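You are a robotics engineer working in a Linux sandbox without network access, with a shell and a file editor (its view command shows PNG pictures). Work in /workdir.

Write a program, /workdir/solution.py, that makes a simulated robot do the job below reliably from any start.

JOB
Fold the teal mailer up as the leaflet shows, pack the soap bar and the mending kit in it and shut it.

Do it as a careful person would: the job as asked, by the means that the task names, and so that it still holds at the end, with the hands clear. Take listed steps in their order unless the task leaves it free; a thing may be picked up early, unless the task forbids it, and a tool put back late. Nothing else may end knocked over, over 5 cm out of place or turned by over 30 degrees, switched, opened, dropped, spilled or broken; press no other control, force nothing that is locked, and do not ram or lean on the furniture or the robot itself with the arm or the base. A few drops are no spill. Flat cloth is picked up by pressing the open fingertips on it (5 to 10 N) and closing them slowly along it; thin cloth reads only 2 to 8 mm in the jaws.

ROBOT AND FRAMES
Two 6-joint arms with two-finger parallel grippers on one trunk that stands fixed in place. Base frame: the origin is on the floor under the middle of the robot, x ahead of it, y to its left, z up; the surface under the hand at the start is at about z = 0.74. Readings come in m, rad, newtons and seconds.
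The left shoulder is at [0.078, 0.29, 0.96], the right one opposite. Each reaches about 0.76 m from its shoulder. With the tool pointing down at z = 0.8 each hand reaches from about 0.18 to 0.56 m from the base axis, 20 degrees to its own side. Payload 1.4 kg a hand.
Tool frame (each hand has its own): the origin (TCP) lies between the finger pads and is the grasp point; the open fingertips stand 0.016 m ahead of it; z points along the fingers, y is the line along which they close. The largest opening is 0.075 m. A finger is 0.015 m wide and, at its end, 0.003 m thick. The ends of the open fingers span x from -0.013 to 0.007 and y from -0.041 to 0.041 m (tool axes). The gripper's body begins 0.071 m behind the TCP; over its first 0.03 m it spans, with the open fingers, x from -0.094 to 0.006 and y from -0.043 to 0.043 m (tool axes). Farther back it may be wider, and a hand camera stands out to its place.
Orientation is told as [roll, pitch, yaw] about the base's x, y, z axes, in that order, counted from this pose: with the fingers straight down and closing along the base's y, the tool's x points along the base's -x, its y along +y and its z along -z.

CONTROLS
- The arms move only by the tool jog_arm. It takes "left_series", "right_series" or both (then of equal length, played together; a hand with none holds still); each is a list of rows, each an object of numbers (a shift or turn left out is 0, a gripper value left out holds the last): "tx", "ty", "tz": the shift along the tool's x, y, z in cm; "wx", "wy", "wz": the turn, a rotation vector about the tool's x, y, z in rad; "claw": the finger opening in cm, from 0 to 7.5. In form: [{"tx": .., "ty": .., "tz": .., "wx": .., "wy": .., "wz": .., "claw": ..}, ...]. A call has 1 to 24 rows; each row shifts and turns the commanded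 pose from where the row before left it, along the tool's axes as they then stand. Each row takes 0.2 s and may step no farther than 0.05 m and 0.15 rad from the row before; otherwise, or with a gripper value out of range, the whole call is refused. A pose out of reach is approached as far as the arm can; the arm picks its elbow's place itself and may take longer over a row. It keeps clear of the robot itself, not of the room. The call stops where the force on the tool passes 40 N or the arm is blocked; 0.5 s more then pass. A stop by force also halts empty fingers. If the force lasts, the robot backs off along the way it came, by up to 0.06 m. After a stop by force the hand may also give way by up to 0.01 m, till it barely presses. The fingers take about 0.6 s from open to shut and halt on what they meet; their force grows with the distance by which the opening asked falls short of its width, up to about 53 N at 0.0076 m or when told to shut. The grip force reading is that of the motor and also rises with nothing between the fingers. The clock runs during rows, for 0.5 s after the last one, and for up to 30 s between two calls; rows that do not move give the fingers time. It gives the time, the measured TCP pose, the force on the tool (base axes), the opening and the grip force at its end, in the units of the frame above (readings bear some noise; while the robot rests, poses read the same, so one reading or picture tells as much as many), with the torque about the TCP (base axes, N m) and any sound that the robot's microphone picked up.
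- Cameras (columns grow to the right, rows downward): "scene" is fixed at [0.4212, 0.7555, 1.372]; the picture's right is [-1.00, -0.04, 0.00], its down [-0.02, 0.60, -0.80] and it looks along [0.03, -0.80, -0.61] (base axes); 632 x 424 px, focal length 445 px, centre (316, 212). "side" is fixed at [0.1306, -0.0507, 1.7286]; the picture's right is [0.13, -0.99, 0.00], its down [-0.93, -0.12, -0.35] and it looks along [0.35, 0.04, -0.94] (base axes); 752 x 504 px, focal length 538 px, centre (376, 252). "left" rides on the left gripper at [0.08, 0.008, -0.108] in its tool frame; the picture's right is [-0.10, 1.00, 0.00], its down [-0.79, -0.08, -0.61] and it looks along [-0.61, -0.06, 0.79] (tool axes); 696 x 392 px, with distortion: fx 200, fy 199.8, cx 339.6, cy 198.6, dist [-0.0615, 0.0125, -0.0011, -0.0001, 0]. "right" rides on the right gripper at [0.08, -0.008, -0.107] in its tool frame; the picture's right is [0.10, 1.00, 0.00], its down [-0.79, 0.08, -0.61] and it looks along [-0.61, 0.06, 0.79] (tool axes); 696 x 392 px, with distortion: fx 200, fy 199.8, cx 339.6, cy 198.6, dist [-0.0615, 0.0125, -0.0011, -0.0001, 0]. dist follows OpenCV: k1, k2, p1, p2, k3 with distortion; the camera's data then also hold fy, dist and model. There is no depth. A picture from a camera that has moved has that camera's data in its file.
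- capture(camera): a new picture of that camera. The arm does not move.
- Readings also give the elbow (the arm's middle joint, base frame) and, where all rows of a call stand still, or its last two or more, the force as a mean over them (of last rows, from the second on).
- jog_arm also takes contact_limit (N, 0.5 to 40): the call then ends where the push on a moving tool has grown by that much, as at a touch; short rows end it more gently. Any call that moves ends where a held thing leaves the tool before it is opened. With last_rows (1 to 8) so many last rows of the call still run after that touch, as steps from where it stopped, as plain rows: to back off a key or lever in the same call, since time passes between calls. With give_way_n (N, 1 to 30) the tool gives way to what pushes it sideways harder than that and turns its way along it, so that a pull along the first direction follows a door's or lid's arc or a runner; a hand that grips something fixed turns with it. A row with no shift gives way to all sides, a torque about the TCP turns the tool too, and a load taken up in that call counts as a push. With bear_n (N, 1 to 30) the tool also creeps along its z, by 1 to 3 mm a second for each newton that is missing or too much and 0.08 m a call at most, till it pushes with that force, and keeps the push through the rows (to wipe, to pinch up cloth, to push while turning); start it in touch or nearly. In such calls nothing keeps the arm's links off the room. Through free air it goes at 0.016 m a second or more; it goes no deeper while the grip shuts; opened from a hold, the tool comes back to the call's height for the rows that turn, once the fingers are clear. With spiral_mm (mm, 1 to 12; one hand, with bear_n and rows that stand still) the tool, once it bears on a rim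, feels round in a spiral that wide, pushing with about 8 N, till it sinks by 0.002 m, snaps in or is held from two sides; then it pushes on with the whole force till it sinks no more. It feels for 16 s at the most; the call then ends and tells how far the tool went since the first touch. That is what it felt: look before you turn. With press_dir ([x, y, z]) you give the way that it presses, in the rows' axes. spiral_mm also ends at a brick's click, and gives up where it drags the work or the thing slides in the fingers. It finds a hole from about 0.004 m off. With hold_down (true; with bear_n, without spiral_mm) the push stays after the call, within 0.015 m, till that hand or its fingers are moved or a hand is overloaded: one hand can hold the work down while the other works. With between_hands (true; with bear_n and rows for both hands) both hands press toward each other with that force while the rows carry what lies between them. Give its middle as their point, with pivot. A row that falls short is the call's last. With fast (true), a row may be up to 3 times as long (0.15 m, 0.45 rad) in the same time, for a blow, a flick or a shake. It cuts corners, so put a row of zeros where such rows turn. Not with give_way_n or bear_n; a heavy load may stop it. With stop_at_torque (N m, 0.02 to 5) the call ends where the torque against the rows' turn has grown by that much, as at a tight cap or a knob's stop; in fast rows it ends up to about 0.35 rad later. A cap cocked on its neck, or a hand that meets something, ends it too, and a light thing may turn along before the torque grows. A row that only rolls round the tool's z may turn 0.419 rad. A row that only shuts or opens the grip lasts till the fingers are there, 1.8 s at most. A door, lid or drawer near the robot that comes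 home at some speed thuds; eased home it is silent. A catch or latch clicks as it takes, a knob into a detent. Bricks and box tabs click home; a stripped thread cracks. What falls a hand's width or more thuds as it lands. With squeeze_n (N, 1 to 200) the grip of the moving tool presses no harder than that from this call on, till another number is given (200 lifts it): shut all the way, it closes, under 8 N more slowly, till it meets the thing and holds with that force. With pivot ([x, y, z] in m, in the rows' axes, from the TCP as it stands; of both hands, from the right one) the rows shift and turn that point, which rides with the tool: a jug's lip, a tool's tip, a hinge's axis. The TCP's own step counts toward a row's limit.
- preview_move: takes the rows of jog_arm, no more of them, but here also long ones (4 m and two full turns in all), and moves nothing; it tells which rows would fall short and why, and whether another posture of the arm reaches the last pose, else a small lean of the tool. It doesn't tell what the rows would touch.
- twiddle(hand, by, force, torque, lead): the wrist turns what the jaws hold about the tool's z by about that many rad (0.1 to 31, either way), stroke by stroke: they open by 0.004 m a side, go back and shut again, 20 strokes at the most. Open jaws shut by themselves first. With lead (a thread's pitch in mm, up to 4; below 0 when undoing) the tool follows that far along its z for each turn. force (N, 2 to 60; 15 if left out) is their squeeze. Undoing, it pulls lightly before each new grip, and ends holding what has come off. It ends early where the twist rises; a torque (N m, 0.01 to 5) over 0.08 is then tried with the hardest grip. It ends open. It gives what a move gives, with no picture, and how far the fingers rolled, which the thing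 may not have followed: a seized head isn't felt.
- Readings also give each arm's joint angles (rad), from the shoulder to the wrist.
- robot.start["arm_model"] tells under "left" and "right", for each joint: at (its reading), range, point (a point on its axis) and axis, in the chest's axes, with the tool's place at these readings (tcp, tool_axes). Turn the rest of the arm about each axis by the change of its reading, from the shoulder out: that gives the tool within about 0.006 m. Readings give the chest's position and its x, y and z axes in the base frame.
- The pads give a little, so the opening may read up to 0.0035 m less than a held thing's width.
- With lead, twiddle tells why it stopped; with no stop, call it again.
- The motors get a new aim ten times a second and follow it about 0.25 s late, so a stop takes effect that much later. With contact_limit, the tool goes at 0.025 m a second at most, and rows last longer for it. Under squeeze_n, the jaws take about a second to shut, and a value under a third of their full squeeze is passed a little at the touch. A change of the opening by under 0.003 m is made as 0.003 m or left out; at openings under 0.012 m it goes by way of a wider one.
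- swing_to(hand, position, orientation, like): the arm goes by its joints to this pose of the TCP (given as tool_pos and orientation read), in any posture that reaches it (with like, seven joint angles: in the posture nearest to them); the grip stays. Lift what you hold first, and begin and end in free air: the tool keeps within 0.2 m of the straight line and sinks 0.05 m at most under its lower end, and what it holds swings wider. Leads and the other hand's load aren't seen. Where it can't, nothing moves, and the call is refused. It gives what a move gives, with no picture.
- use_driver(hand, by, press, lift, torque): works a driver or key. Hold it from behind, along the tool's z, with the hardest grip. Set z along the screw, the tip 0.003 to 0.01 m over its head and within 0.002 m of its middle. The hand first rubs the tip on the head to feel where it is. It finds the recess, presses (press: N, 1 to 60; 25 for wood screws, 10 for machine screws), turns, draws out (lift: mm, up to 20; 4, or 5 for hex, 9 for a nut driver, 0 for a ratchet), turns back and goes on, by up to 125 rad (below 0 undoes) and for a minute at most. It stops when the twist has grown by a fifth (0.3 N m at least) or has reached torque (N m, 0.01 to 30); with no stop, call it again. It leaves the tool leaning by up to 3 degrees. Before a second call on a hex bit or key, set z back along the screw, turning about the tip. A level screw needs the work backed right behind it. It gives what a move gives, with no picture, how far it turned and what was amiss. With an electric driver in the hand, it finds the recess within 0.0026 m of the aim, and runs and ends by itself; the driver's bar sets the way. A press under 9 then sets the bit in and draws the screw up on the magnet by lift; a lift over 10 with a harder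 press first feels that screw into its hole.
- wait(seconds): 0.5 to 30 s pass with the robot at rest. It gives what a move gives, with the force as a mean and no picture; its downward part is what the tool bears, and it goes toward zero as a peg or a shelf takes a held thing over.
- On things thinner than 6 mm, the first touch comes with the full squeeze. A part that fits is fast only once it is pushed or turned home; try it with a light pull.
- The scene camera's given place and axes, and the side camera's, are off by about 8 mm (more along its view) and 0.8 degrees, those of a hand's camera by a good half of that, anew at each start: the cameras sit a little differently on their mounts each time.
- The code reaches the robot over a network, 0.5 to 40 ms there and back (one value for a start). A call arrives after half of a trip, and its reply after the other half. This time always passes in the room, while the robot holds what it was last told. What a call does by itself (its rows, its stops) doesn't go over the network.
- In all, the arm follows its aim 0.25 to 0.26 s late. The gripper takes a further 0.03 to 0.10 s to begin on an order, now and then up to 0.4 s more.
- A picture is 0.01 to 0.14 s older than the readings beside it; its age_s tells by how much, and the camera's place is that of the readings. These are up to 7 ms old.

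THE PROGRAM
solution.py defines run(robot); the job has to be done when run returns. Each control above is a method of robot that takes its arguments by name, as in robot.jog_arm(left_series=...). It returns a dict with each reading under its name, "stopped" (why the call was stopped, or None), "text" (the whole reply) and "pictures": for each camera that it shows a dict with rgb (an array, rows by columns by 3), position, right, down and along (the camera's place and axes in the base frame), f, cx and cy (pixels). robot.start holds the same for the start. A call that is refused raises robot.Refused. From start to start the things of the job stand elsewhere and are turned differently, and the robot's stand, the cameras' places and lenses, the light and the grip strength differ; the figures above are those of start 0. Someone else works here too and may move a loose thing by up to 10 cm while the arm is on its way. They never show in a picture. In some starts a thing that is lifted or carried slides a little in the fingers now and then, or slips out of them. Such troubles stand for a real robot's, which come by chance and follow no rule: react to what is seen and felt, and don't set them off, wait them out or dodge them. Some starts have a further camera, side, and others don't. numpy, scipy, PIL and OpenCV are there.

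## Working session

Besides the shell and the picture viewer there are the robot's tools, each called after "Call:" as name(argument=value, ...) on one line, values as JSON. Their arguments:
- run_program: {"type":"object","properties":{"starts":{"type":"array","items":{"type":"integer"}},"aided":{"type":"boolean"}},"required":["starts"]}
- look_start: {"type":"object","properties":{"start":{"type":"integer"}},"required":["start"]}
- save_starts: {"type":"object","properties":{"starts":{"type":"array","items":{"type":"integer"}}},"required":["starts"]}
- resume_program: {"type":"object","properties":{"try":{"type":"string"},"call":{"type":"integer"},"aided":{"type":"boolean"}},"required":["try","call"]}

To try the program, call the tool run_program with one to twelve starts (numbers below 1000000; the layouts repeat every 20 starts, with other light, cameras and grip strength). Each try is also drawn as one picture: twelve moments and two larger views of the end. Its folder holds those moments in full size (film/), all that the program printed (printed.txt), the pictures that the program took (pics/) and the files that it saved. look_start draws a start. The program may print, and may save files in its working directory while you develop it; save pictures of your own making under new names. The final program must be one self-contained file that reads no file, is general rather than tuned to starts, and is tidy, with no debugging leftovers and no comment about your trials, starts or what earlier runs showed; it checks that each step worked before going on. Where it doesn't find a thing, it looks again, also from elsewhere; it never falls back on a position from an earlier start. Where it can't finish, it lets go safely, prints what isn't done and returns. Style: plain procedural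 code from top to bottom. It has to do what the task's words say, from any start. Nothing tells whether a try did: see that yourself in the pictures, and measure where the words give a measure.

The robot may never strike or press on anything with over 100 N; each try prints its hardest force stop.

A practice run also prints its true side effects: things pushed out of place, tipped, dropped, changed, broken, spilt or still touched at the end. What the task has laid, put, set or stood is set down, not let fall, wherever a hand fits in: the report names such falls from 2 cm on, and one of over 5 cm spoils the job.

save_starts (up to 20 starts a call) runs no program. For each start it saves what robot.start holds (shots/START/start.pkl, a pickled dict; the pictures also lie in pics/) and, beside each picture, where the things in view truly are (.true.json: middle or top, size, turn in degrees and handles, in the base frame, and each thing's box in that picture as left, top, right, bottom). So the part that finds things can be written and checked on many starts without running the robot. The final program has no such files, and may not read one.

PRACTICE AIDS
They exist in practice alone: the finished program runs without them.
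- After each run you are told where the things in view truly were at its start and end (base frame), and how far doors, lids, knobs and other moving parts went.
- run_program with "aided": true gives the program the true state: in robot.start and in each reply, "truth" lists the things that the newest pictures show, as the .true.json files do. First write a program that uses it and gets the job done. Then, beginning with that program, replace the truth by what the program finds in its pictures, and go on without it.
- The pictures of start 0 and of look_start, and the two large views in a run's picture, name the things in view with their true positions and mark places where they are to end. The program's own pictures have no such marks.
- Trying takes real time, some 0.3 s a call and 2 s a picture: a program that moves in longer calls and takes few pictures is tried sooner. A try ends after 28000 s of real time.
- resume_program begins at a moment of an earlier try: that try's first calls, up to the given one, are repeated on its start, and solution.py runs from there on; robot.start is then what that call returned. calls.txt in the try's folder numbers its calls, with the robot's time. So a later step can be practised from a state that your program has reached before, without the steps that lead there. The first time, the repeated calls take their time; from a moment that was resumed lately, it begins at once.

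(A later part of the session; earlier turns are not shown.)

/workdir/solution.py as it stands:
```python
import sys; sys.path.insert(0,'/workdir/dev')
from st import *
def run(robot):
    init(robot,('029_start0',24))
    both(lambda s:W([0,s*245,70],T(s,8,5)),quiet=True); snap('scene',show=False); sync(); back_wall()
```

View /workdir/v/m0.png

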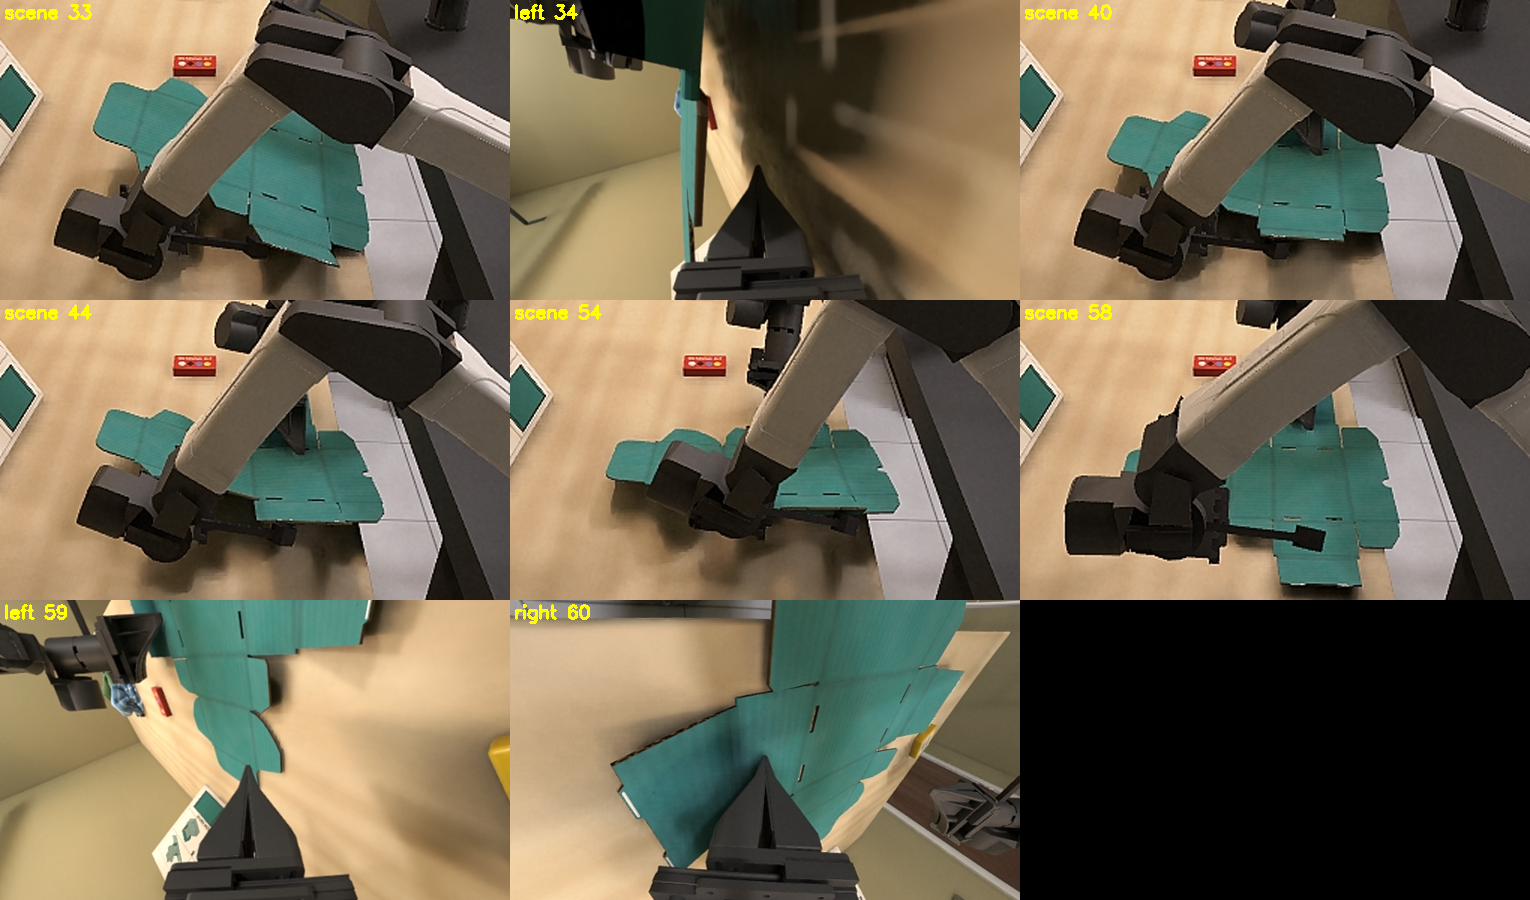

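```bash
cd /workdir; ls; wc -l dev/*.py solution.py; cat dev/lib.py
```

```text
dev
pics
runs
shots
solution.py
start0
v
   66 dev/fit.py
   17 dev/fric.py
    8 dev/fric2.py
   91 dev/geo.py
   25 dev/kin.py
  226 dev/lib.py
   11 dev/r1.py
   12 dev/r2.py
   14 dev/r3.py
   17 dev/r4.py
   10 dev/r5.py
   13 dev/r6.py
   26 dev/reach.py
   61 dev/st.py
   17 dev/top.py
   27 dev/util.py
    5 solution.py
  646 total
import numpy as np, cv2, pickle, time, os
from scipy.spatial.transform import Rotation as Rot
from kin import *
import fit as F
from util import proj
np.set_printoptions(suppress=True,linewidth=200,precision=1)
DOWN=np.diag([-1.,1,-1]); H=('left','right'); D=np.radians
class G: pass
g=G()
def log(*a):
    with open('log.txt','a') as f: print(*a,file=f)
def rv(v): return Rot.from_rotvec(v).as_matrix()
def vec(R): return Rot.from_matrix(R).as_rotvec()
def rz(a): return rv([0,0,a])
def Rx(a): return rv([D(a),0,0])
def Ry(a): return rv([0,D(a),0])
def Rz(a): return rv([0,0,D(a)])
def unit(v): v=np.asarray(v,float); return v/np.linalg.norm(v)
def meas(h,r=None):
    r=r or g.r
    return np.array(r[h+'_tool_pos']), Rot.from_euler('xyz',r[h+'_orientation']).as_matrix()@DOWN
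def qmeas(h): return ik(g.A[h],*meas(h),np.array(g.r[h+'_joint angles'])[IDX])[0]
KEEP=('A','q','claw','r','truth','x','S','C','n','seen','qd','b','F')
def init(robot,state=None):
    g.robot=robot; g.pics=[]
    if state:
        st=pickle.load(open(f'/workdir/runs/{state[0]}/state_{state[1]}.pkl','rb'))
        for k in st: setattr(g,k,st[k])
        if 'qd' not in st: g.qd={h:qmeas(h) for h in H}; g.b={h:g.q[h]-g.qd[h] for h in H}; g.F={h:np.zeros(6) for h in H}
        return
    g.r=robot.start; g.n=0; g.truth={}; note(g.r)
    g.A={h:arm(g.r,h) for h in H}; g.q={h:qmeas(h) for h in H}; g.claw={h:75 for h in H}
    g.qd=dict(g.q); g.b={h:np.zeros(6) for h in H}; g.F={h:np.zeros(6) for h in H}
    t=g.truth['teal mailer']; g.x=np.zeros(37); g.x[:3]=t['centre'][0]*1000,t['centre'][1]*1000,t['yaw']+90
    g.S=np.diag(np.r_[[1,1,.5],2*([1.2]*6+[5]*3+[.5]*3+[.8]*3+[1.]*2)]**2)
    g.C={}
    for h in H:
        p=g.r['pictures'][h]; tp,tR=meas(h); m=F.mount(p,tp,tR,g.r[h+'_opening'])
        g.C[h]=(m[0],m[1]+m[2])
def save():
    d={k:getattr(g,k) for k in KEEP}; d['r']={k:v for k,v in g.r.items() if k not in('pictures',)}
    pickle.dump(d,open(f'state_{g.n}.pkl','wb'))
def note(r):
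    g.seen=set()
    for t in r.get('truth',[]) or []:
        n=t['name'].replace('teal mailer ',''); g.truth[n]=t; g.seen.add(n)
SH={'front wall':'F','back wall':'B','lid':'lid','tuck flap':'tuck'}
for s,S in (('left','L'),('right','R')):
    for a,b in (('outer wall','o'),('wall top','t'),('inner wall','i'),('front ear','fe'),('back ear','be'),('lid wing','w')): SH[s+' '+a]=S+b
def angles():
    s=' '.join(f"{SH[n]}={g.truth[n]['now']:.0f}" for n in SH if n in g.seen and abs(g.truth[n]['now'])>=1)
    for k,ears,sg in (('F','front ear',-1),('B','back ear',1),('B+lid','lid wing',1)):
        e=[(S,g.truth[n+' '+ears]) for n,S in(('left',1),('right',-1)) if n+' '+ears in g.seen]
        if e and not any(SH[n]==k for n in g.seen if n in SH):
            a=Rz(g.x[2]).T@np.array(e[0][1]['axis'])*e[0][0]; a=np.degrees(np.arctan2(sg*a[2],a[0]))
            if abs(a)>=1: s+=f" {k}~{a:.0f}"
    if 'teal mailer' in g.seen:
        t=g.truth['teal mailer']; p=Rz(g.x[2]).T@(np.array(t['centre'])*1000-[g.x[0],g.x[1],740])
        s+=f" | b {p[0]:.0f},{p[1]:.0f},{p[2]:.0f} y{t['yaw']+90-g.x[2]:.0f} t{t['tilt']}"
    return s
def par(h,x=None):
    x=g.x if x is None else x
    return x[3:20] if h=='left' else x[20:37]
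def sag(h,q):
    p,R,J,pt,_=fk(g.A[h],q,True); c=p+R@[-0.04,0,-0.11]
    s=np.zeros(6)
    for i in (3,4): s[i]=0.75*J[3:,i]@np.cross(c-pt[i],[0,0,-8.8])
    return s
def q2M(h,q,x=None):
    x=g.x if x is None else x; y=par(h,x)
    p,R=fk(g.A[h],q+D(y[:6]+sag(h,q))); M=Rz(x[2])
    B=rv(D([y[15],y[16],0])); o=g.A[h]['pt'][0]*1000
    return M.T@(o+B@(p*1000-o)+y[6:9]-[x[0],x[1],740]),M.T@B@R
def M2q(h,pose,q0):
    y=par(h); M=Rz(g.x[2])
    B=rv(D([y[15],y[16],0])); o=g.A[h]['pt'][0]*1000
    q,e=ik(g.A[h],(o+B.T@(M@pose[0]+[g.x[0],g.x[1],740]-y[6:9]-o))/1000,B.T@M@pose[1],q0)
    return np.clip(q-D(y[:6]+sag(h,q)),g.A[h]['rng'][:,0]+0.01,g.A[h]['rng'][:,1]-0.01),e
def camM(h,q,x=None):
    p,R=q2M(h,q,x); y=par(h,x)
    return R@rv(D(y[9:12]))@g.C[h][0], p+R@(g.C[h][1]+y[12:15])
def now(h): return q2M(h,qmeas(h))
def cmd(h): return q2M(h,g.q[h])
def frame(z,y=None,x=None):
    z=unit(z)
    if y is not None: x=unit(np.cross(y,z)); y=np.cross(z,x)
    else: y=unit(np.cross(z,x)); x=np.cross(y,z)
    return np.stack([x,y,z],1)
TIP=(0,0,16)
def P(p,R,tip=TIP): return np.asarray(p,float)-R@np.asarray(tip,float),R
def at(pose,tip=TIP): return pose[0]+pose[1]@np.asarray(tip,float)
def call(name,**k):
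    r=getattr(g.robot,name)(**k); g.n+=1; note(r)
    if 'left_tool_pos' in r: g.r=r
    return r
def interp(a,b,t): return a[0]+(b[0]-a[0])*t, a[1]@rv(vec(a[1].T@b[1])*t)
KP=np.array([75,72,75,10,10,10.]); DEAD=D([0.22,0.85,0.7,0.47,0.42,0.27])
def W(p,R,o=None,F=(0,0,0),tip=TIP):
    """waypoint: TCP place, axes, opening, wrench about the TCP"""
    r=R@np.asarray(tip,float); F=np.asarray(F,float)
    return (np.asarray(p,float)-r,R,o,np.r_[F,np.cross(r,F)/1000])
def full(w,h): return (w[0],w[1],w[2] if len(w)>2 and w[2] is not None else None,w[3] if len(w)>3 else np.zeros(6))
def des(h): return q2M(h,g.qd[h])+(g.claw[h],g.F[h])
def jcmd(h,q,Fw,b):
    J=fk(g.A[h],q,True)[2]; M=Rz(g.x[2])
    return np.clip(q+J.T@np.r_[M@Fw[:3],M@Fw[3:]]/KP+b,g.A[h]['rng'][:,0]+0.005,g.A[h]['rng'][:,1]-0.005)
def go(left=None,right=None,v=150,w=0.7,lc=None,rc=None,tag='',hold=0,quiet=False,**kw):
    paths={h:([p] if isinstance(p,tuple) else list(p)) for h,p in zip(H,(left,right)) if p is not None}
    for h,c in zip(H,(lc,rc)):
        if c is not None:
            g.claw[h]=c
            if h not in paths: paths[h]=[des(h)]
    n=max(len(p) for p in paths.values())
    for h in paths: paths[h]=[full(x,h) for x in paths[h]+[paths[h][-1]]*(n-len(paths[h]))]
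    seq={h:[] for h in paths}; cur={h:des(h) for h in paths}
    for i in range(n):
        k=1
        for h in paths:
            a,b=cur[h],paths[h][i]; q1,e=M2q(h,b,g.qd[h])
            k=max(k,np.linalg.norm(b[0]-a[0])/min(v*0.2,34),np.linalg.norm(vec(a[1].T@b[1]))/min(w*0.2,0.11),np.linalg.norm(b[3][:3]-a[3][:3])/3,abs(q1-g.qd[h]).max()/(w*0.2))
        k=int(np.ceil(k-1e-6))
        for h in paths:
            a,b=cur[h],paths[h][i]; c0=g.claw[h]; c1=c0 if b[2] is None else b[2]
            for j in range(k):
                t=(j+1)/k; q,e=M2q(h,interp(a,b,t),g.qd[h])
                if e>0.004: log('UNREACHABLE',h,i,e,np.degrees(q)); raise SystemExit
                g.b[h]=np.clip(g.b[h]+6*(q-g.qd[h]),-DEAD,DEAD); g.qd[h]=q; g.F[h]=a[3]+(b[3]-a[3])*t
                seq[h].append((jcmd(h,q,g.F[h],g.b[h]),c0+(c1-c0)*t))
            cur[h]=b; g.claw[h]=c1
    for h in seq: seq[h]+=[seq[h][-1]]*hold
    return play(seq,tag,quiet,**kw)
def play(seq,tag='',quiet=False,**kw):
    N=len(next(iter(seq.values())))
    for s in range(0,N,24):
        args={}; old=dict(g.q)
        for h in seq:
            rows=[]; a=fk(g.A[h],g.q[h])
            for qq,c in seq[h][s:s+24]:
                b=fk(g.A[h],qq); t=a[1].T@(b[0]-a[0])*100; w_=vec(a[1].T@b[1])
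                row=dict(tx=t[0],ty=t[1],tz=t[2],wx=w_[0],wy=w_[1],wz=w_[2],claw=c/10)
                rows.append({k:float(x) for k,x in row.items()}); a=b; g.q[h]=qq
            args[h+'_series']=rows
        r=call('jog_arm',**args,**kw)
        extra=[l for l in r['text'].split('\n') if not l.startswith(('time','left_','right_','chest','left joints','right joints','stops so'))]
        if (not quiet and s+24>=N) or extra: report(tag,list(seq),extra)
        save()
        if r['stopped'] or any('short' in l or 'reach' in l for l in extra): log(*extra); raise SystemExit
    return r
def felt(h):
    """force that the tool puts on the world, from the joints' give"""
    q=qmeas(h); J=fk(g.A[h],q,True)[2][:3]; J=J+np.cross(fk(g.A[h],q,True)[2][3:].T,meas(h)[1]@[0,0,0.016]).T
    w=1/(DEAD*KP); return Rz(g.x[2]).T@np.linalg.lstsq((J*w).T,(g.q[h]-g.b[h]-q)*KP*w,rcond=None)[0]
def report(tag='',hands=H,extra=()):
    s=f"#{g.n} {tag}"
    for h in hands:
        p=at(now(h)); e=p-at(des(h)); Fo=felt(h)
        c=lambda v:','.join(str(int(round(x))) for x in v)
        s+=f" {h[0].upper()}{c(p)} e{c(e)} F{c(Fo)}"+(f" o{g.r[h+'_opening']*1000:.1f}" if 0.3<g.r[h+'_opening']*1000<74 else '')
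    log(' '.join((s+' | '+angles()).split()),*[e[:110] for e in extra])
def snap(*cams,tag='',show=True):
    for c in cams:
        r=call('capture',camera=c); p=r['pictures'][c]
        pickle.dump(dict(pic=p,cam=c,r={k:v for k,v in g.r.items() if k not in('pictures','text')},truth=r.get('truth'),tag=tag),open(f'pic_{g.n:03d}.pkl','wb'))
        im=p['rgb']
        if c not in H:
            q=proj(p,(np.array([g.x[0],g.x[1],780])+Rz(g.x[2])@[40,0,0])/1000); x=int(np.clip(q[0]-170,0,im.shape[1]-340)); y=int(np.clip(q[1]-110,0,im.shape[0]-200))
            im=im[y:y+200,x:x+340]
        else: im=im[:320,70:620]
        if show: g.pics.append((c,f'{g.n} {tag}',im))
    if show: log(f'#{g.n} snap',*cams,tag,angles()); montage()
    save(); return p
def montage(cols=3):
    w,h=510,300; ims=[]
    for c,t,im in g.pics:
        im=cv2.resize(im,(w,h),interpolation=cv2.INTER_CUBIC).copy(); cv2.putText(im,c+' '+t,(4,18),0,0.6,(255,255,0),2); ims.append(im)
    for k in range(0,len(ims),12):
        a=ims[k:k+12]
        while len(a)%cols: a.append(0*ims[0])
        cv2.imwrite(f'/workdir/v/m{k//12}.png',np.vstack([np.hstack(a[i:i+cols]) for i in range(0,len(a),cols)])[...,::-1])
PN=F.samples(F.half)
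def look(h,show=False,update=True,sel=None,rads=(25,15,8,4,2,2)):
    p=snap(h,show=show); q=qmeas(h); R0,t0=camM(h,q)
    Pp,Nn=PN
    if sel is not None: k=sel(Pp); Pp,Nn=Pp[k],Nn[k]
    R,t,n,m=F.fit(p,R0,t0,Pp,Nn,rads)
    y=par(h); Rt=R@(rv(D(y[9:12]))@g.C[h][0]).T; pose=(t-Rt@(g.C[h][1]+y[12:15]),Rt)
    def res(x):
        Rc,tc=camM(h,q,x); a=Rc.T@(at(q2M(h,q,x))-tc)
        return np.r_[t+R@a-(tc+Rc@a),np.degrees(vec(R@Rc.T))]
    e=res(g.x); log(f'#{g.n} look {h} n={n} m={m:.2f} err',e)
    a=at(pose)-t; B=np.zeros((6,6)); B[:3,:3]=np.cross(np.eye(3),a).T/100; B[:3,3:]=np.eye(3); B[3:,:3]=np.eye(3)*0.573; Cv=B@F.fit.cov@B.T
    if update and m<0.3:
        x0=g.x.copy(); x=x0.copy()
        for _ in range(2):
            e=res(x); J=np.stack([(e-res(x+d*0.01))/0.01 for d in np.eye(37)],1)
            K=g.S@J.T@np.linalg.inv(J@g.S@J.T+np.diag([.4,.4,.2,.02,.02,.02])+Cv); x=x0+K@(e+J@(x-x0))
        g.S=g.S-K@J@g.S; g.x=x; save()
    return pose
def shift(pose,d): return (pose[0]+np.asarray(d,float),pose[1])
def turn(pose,c,R): c=np.asarray(c,float); return (c+R@(pose[0]-c),R@pose[1])+tuple(pose[2:3])
def settle(h,pose,n=2,tol=0.7,tip=TIP,**k):
    go(**{h:pose},**k)
    for _ in range(n):
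        a=now(h); e=at(pose,tip)-at(a,tip); dR=pose[1]@a[1].T
        if np.abs(e).max()<tol: break
        c=cmd(h); go(**{h:P(at(c,tip)+e,dR@c[1],tip)},hold=1,quiet=True)
def calibrate():
    for a,b,ya,t in ((-40,190,-20,10),(50,140,70,-20),(-10,120,0,-30),(20,170,-50,0)):
        go(left=P([a,b,90],Rx(t)@Rz(-ya)@DOWN),right=P([a,-b,90],Rx(-t)@Rz(ya)@DOWN),hold=2,quiet=True)
        look('left'); look('right')

def tips(h):
    p=now(h); o=g.r[h+'_opening']*500+2
    return at(p,(0,-o,16)),at(p,(0,o,16))
def rep(h): log('   -y',tips(h)[0],'+y',tips(h)[1],'grip',g.r[h+'_grip_force'])

SG={'left':1,'right':-1}
def both(f,**k): return go(left=f(1),right=f(-1),**k)
def T(s,tilt=0,pitch=0,yaw=0): return Rx(-s*tilt)@Ry(-pitch)@Rz(s*yaw)@DOWN
def sync():
    t=g.truth['teal mailer']; q=dict(g.q); a=t['yaw']+90
    ax=[g.truth[k]['axis'] for k in ('front wall',) if k in g.seen]
    g.x[:3]=t['centre'][0]*1000,t['centre'][1]*1000,a; save()
def up(d=25,hands=H,**k): go(**{h:shift(now(h),[0,0,d]) for h in hands},quiet=True,**k)
def sd(a): return np.sin(D(a))
def cd(a): return np.cos(D(a))
```

```bash
cd /workdir; cat dev/geo.py; cat dev/st.py; cat solution.py; cat dev/l.sh
```

```text
from lib import *
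from scipy.spatial import ConvexHull
import itertools
def box(x,y,z): return np.array(list(itertools.product(x,y,z)),float)
def gripper(o,s):
    a=o/2; parts={}
    for k in (1,-1):
        parts[f'f{k}']=np.vstack([box((-9,6),(k*a,k*(a+3)),(16,)),box((-22,6),(k*a,k*(a+8)),(-12,))])
        parts[f'g{k}']=np.vstack([box((-22,6),(k*a,k*(a+8)),(-12,)),box((-92,6),(k*a,k*(a+17)),(-60,-71))])
    parts['body']=box((-94,6),(-43,43),(-71,-101))
    parts['wrist']=np.array([[-44+33*cd(t),33*sd(t),z] for t in range(0,360,45) for z in(-101,-220)])
    parts['cam']=box((72,102),(8*s-14,8*s+14),(-103,-135))
    parts['stick']=np.vstack([box((0,),(-12,12),(-122,-132)),box((80,),(8*s-8,8*s+8),(-122,-132))])
    return parts
def hexa(pts): return np.array(pts,float)
def panels(a):
    """name -> (outline in flat coordinates, R, t)"""
    def hinge(par,p,ax,deg):
        R0,t0=par; R=rv(D(deg)*np.array(ax,float)); p=np.array(p,float)
        return R0@R,R0@(p-R@p)+t0
    I=(np.eye(3),np.zeros(3)); A=lambda k:a.get(k,0); out={}
    def add(k,poly,fr): out[k]=(np.array([(u,v,1.5) for u,v in poly]),*fr); return fr
    rect=lambda u0,u1,v0,v1:[(u0,v0),(u1,v0),(u1,v1),(u0,v1)]
    add('base',rect(-54,54,-88,88),I)
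    f=add('F',rect(-116.5,-54,-85,85),hinge(I,(-54,0,1.5),(0,1,0),A('F')))
    b=add('B',rect(54,117,-85,85),hinge(I,(54,0,1.5),(0,-1,0),A('B')))
    l=add('lid',rect(117,222,-77,77),hinge(b,(117,0,1.5),(0,-1,0),A('lid')))
    add('tuck',[(222,-72.5),(259,-72.5),(273,-67),(279,-53),(279,53),(273,67),(259,72.5),(222,72.5)],hinge(l,(222,0,1.5),(0,-1,0),A('tuck')))
    for s,S in((1,'L'),(-1,'R')):
        m=lambda p:[(u,s*v) for u,v in p]; ax=(s,0,0)
        ear=[(58,85),(114,85),(113.5,110),(99,135),(61,135),(58,132)]
        add(S+'be',m(ear),hinge(b,(0,s*85,1.5),ax,A(S+'be')))
        add(S+'fe',m([(-u,v) for u,v in ear]),hinge(f,(0,s*85,1.5),ax,A(S+'fe')))
        add(S+'w',m([(120,77),(124.5,95),(132,105),(143,115),(164,131),(197,131),(215.5,77)]),hinge(l,(0,s*77,1.5),ax,A(S+'w')))
        o=add(S+'o',m(rect(-55.5,55.5,88,151.4)),hinge(I,(0,s*88,1.5),ax,A(S+'o')))
        t=add(S+'t',m(rect(-52,52,151.4,158)),hinge(o,(0,s*151.4,1.5),ax,A(S+'t')))
        add(S+'i',m([(-51.5,158),(51.5,158),(48.5,220),(-48.5,220)]),hinge(t,(0,s*158,1.5),ax,A(S+'i')))
    return out
def cloud(a,step=4):
    out={}
    for k,(poly,R,t) in panels(a).items():
        lo,hi=poly.min(0),poly.max(0); U,V=np.meshgrid(np.linspace(lo[0],hi[0],int((hi[0]-lo[0])/step)+2),np.linspace(lo[1],hi[1],int((hi[1]-lo[1])/step)+2))
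        p=np.c_[U.ravel(),V.ravel()]; eq=ConvexHull(poly[:,:2]).equations; p=p[(p@eq[:,:2].T+eq[:,2]).max(1)<0.01]
        out[k]=np.c_[p,np.full(len(p),1.5)]@R.T+t
    return out
def clear(pose,o,s,a,lim=12):
    res=[]; m={}; C=cloud(a)
    for n,v in gripper(o,s).items():
        w=v@pose[1].T+pose[0]; eq=ConvexHull(w).equations
        if w[:,2].min()<lim and n[0]!='f': res.append(f'{n}/table {w[:,2].min():.0f}')
        for k,p in C.items():
            d=(p@eq[:,:3].T+eq[:,3]).max(1).min()-1.5
            if d<lim: m[n[0] if n[0] in 'fg' else n,k]=min(d,m.get((n[0] if n[0] in 'fg' else n,k),99))
    return ', '.join(res+[f'{n}/{k} {d:.0f}' for (n,k),d in m.items()])
def apart(pl,ol,pr,or_):
    best=(1e9,'')
    for n,v in gripper(ol,1).items():
        w=v@pl[1].T+pl[0]
        for m,x in gripper(or_,-1).items():
            y=x@pr[1].T+pr[0]; dd=(w[:,None]-y[None]).reshape(-1,3); d=ConvexHull(dd).equations[:,3].max()
            best=min(best,(round(d),n+'/'+m))
    return best
def lean(s,deg,az,spin=0):
    """wrist leans by deg toward azimuth az (0: to the robot, 90: outward); spin turns it about its own axis"""
    return Rz(-s*az)@Ry(-deg)@Rz(s*(az+spin))@DOWN
def shelf(pose,o,s,x0):
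    best=1e9
    for n,v in gripper(o,s).items():
        w=v@pose[1].T+pose[0]; w=np.vstack([w]+[(w[:,None]*t+w[None]*(1-t)).reshape(-1,3) for t in(.25,.5)])
        best=min(best,np.maximum(w[:,0]+x0-155,w[:,2]-122).min())
    return round(best)
def check(h,w,a,x0s=(330,420),other=None,tag='',lim=6):
    from reach import solve
    s=SG[h]; o=w[2] or 0; r=[]
    for x0 in x0s:
        q,e=solve(h,w,x0); sh=shelf(w,o,s,x0)
        r.append(f"{x0}:"+('X' if e>1e-3 else ','.join(f'{x:.0f}' for x in np.degrees(q)[2:]))+(f' SHELF{sh}' if sh<15 else ''))
    ap='' if other is None else apart(*((w,o,other,other[2] or 0) if s>0 else (other,other[2] or 0,w,o)))
    print(tag,*r,'|',clear(w,o,s,a,lim),ap if ap and ap[0]<70 else '')
if __name__=='__main__':
    from util import *
    ims=[]
    for run,n in (('024_start0',28),('024_start0',45),('024_start0',39)):
        d=pickle.load(open(f'/workdir/runs/{run}/pic_{n:03d}.pkl','rb')); init(None,(run,n)); p=d['pic']; im=cv2.resize(p['rgb'],None,fx=3,fy=3,interpolation=cv2.INTER_CUBIC)
        for h in H:
            pose=now(h)
            for k,v in gripper(g.r[h+'_opening']*1000,SG[h]).items():
                w=((v@pose[1].T+pose[0])@Rz(g.x[2]).T+[g.x[0],g.x[1],740])/1000; q=(proj(p,w)*3+1).astype(np.int32)
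                cv2.polylines(im,[cv2.convexHull(q)],True,(255,0,0),1)
        ims.append(im[200:900,700:1400])
    cv2.imwrite('/workdir/v/t.png',np.hstack(ims[:2])[...,::-1])
from geo import *
def Z(f): return (0,0,-f)
def chain(*a,s=1):
    """edge of the side flap for outer, top, inner angles"""
    v,z,t=88,1.5,0
    for L,x in zip((63.4,6.6,62),a): t+=x; v+=L*cd(t); z+=L*sd(t)
    return v,z,t
def drag(x0,y0=0,yaw=0):
    def pose(s,z,F=0): return W([0,s*75,z],T(s,20,10),0,Z(F))
    both(lambda s:pose(s,25),quiet=True)
    both(lambda s:[pose(s,3),pose(s,3,4)],v=40,w=0.3,tag='press')
    M=Rz(g.x[2]); d=M.T@[x0-g.x[0],y0-g.x[1],0]; a=yaw-g.x[2]; n=int(abs(a)/10)+1
    def mv(s,z,F,t,mu=0):
        p=pose(s,z,F); R=Rz(a*t); tip=R@at(p)+d*t; dirn=unit(Rz(a*(t+.01))@at(p)+d*(t+.01)-tip)
        return W(tip,R@p[1],0,np.array(Z(F))+dirn*F*mu)
    both(lambda s:[mv(s,3,4,i/n,0.6) for i in range(n+1)],v=60,w=0.3,tag='drag')
    both(lambda s:[mv(s,3,2,1),mv(s,3,0,1),mv(s,40,0,1)],v=60,quiet=True)
    snap('scene',show=False); sync(); log(g.x[:3])
def squeeze_inner(top=75):
    def pose(s,v,z,F=(0,0),t=8,o=75): return W([0,s*v,z],T(s,t,5),o,(0,s*F[0],F[1]),(5,s*o/2,16))
    def arc(s,a,N,r=67): return pose(s,151.4+r*cd(a),r*sd(a),(-N*cd(a),-N*sd(a)))
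    both(lambda s:pose(s,229,40),quiet=True)
    both(lambda s:pose(s,229,12),v=60,quiet=True)
    look('left'); look('right')
    both(lambda s:[pose(s,229,0),pose(s,229,0,(0,-4))],v=40,w=0.3,tag='down')
    both(lambda s:[pose(s,218,0,(-6,-3)),pose(s,218,0,(-5,-2))],v=40,w=0.3,tag='in')
    both(lambda s:[pose(s,217,12,(-5,0))]+[arc(s,a,6) for a in(25,40,55,66,55,40)]+[arc(s,28,3),arc(s,22,0,80)],v=60,tag='bend')
def ipose(s,back=0,o=30,t=52):
    R=T(s,t,8); return W(np.array([0,s*196,27])-R[:,2]*back,R,o)
def one(s,path,**k): return go(**{H[s<0]:path},**k)
def pinch_inner(s):
    def low(v,z,o=26): return W([0,s*v,z],T(s,52,8),o,tip=(0,s*o/2,16))
    one(s,[low(250,50),low(236,14)],quiet=True)
    one(s,[low(230,4),low(210,4),low(200,18)],v=40,w=0.3,quiet=True)
    one(s,ipose(s,0,0),hold=3,v=40,tag='pinch')
def pit(s,a,d=(0,0,0),o=0):
    p=turn(ipose(s,0,o),[-116 if a>0 else 54,0,0],Ry(-a)); return (p[0]+d,)+p[1:]
def press(s,uv,R,F=14,via=60):
    one(s,[W([*uv,via],R,0),W([*uv,14],R,0)],quiet=True,w=0.8)
    one(s,[W([*uv,3],R,0),W([*uv,3],R,0,Z(F))],v=40,w=0.3,tag='hold')
def unpress(s,dz=50):
    p=des(H[s<0]); one(s,[p[:2],shift(p,[0,0,dz])],v=80,quiet=True)
def lidpush(al,r=68,v=62,t=68,p=0,off=8): return W(np.array([54+r*cd(al),v,1.5+r*sd(al)])+off*np.array([sd(al),0,-cd(al)]),T(1,t,p),0)
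def back_wall():
    go(left=[W([60,250,80],T(1,30,10),0),W([125,190,45],T(1,60,5),0)],quiet=True)
    pinch_inner(-1); go(right=[pit(-1,a) for a in(10,20)],w=0.4,tag='lift')
    go(left=[lidpush(25,v=150),lidpush(25)],v=80,tag='under'); snap('scene','left')
    go(right=[pit(-1,a) for a in(10,3)],w=0.3,tag='lower')
    go(right=pit(-1,3,o=30),hold=2,quiet=True)
    go(right=[ipose(-1,50),W([-10,-240,90],T(-1,45,0),30),W([-25,-150,80],T(-1,45,0),0)],tag='out')
    press(-1,(-25,-62),T(-1,45,0)); snap('scene')
    for a in (40,55,72): go(left=lidpush(a),v=50,w=0.3,tag=f'b{a}')
    snap('scene')
    go(left=[lidpush(a) for a in(60,48,36)],v=30,w=0.3,tag='ease')
    unpress(-1); press(-1,(-5,-136),T(-1,35,5))
    for a in [(55,),(72,),(90,62,62,62),(115,55,62,55),(140,52,62,55,0,0)]:
        go(left=lidpush(*a),v=50,w=0.3,tag=f'b{a[0]}')
    snap('scene')
    go(left=[lidpush(a,55,62,55,0,3) for a in range(125,64,-10)],v=10,tag='ease')
    go(left=W([100,180,90],T(1,50,5),0),quiet=True)
    snap('scene','left','right')
import sys; sys.path.insert(0,'/workdir/dev')
from st import *
def run(robot):
    init(robot,('029_start0',24))
    both(lambda s:W([0,s*245,70],T(s,8,5)),quiet=True); snap('scene',show=False); sync(); back_wall()
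#!/bin/bash
d=$(ls -d /workdir/runs/*/ | sort | tail -1); echo $d; cat $d/log.txt | cut -c1-${1:-260}
```

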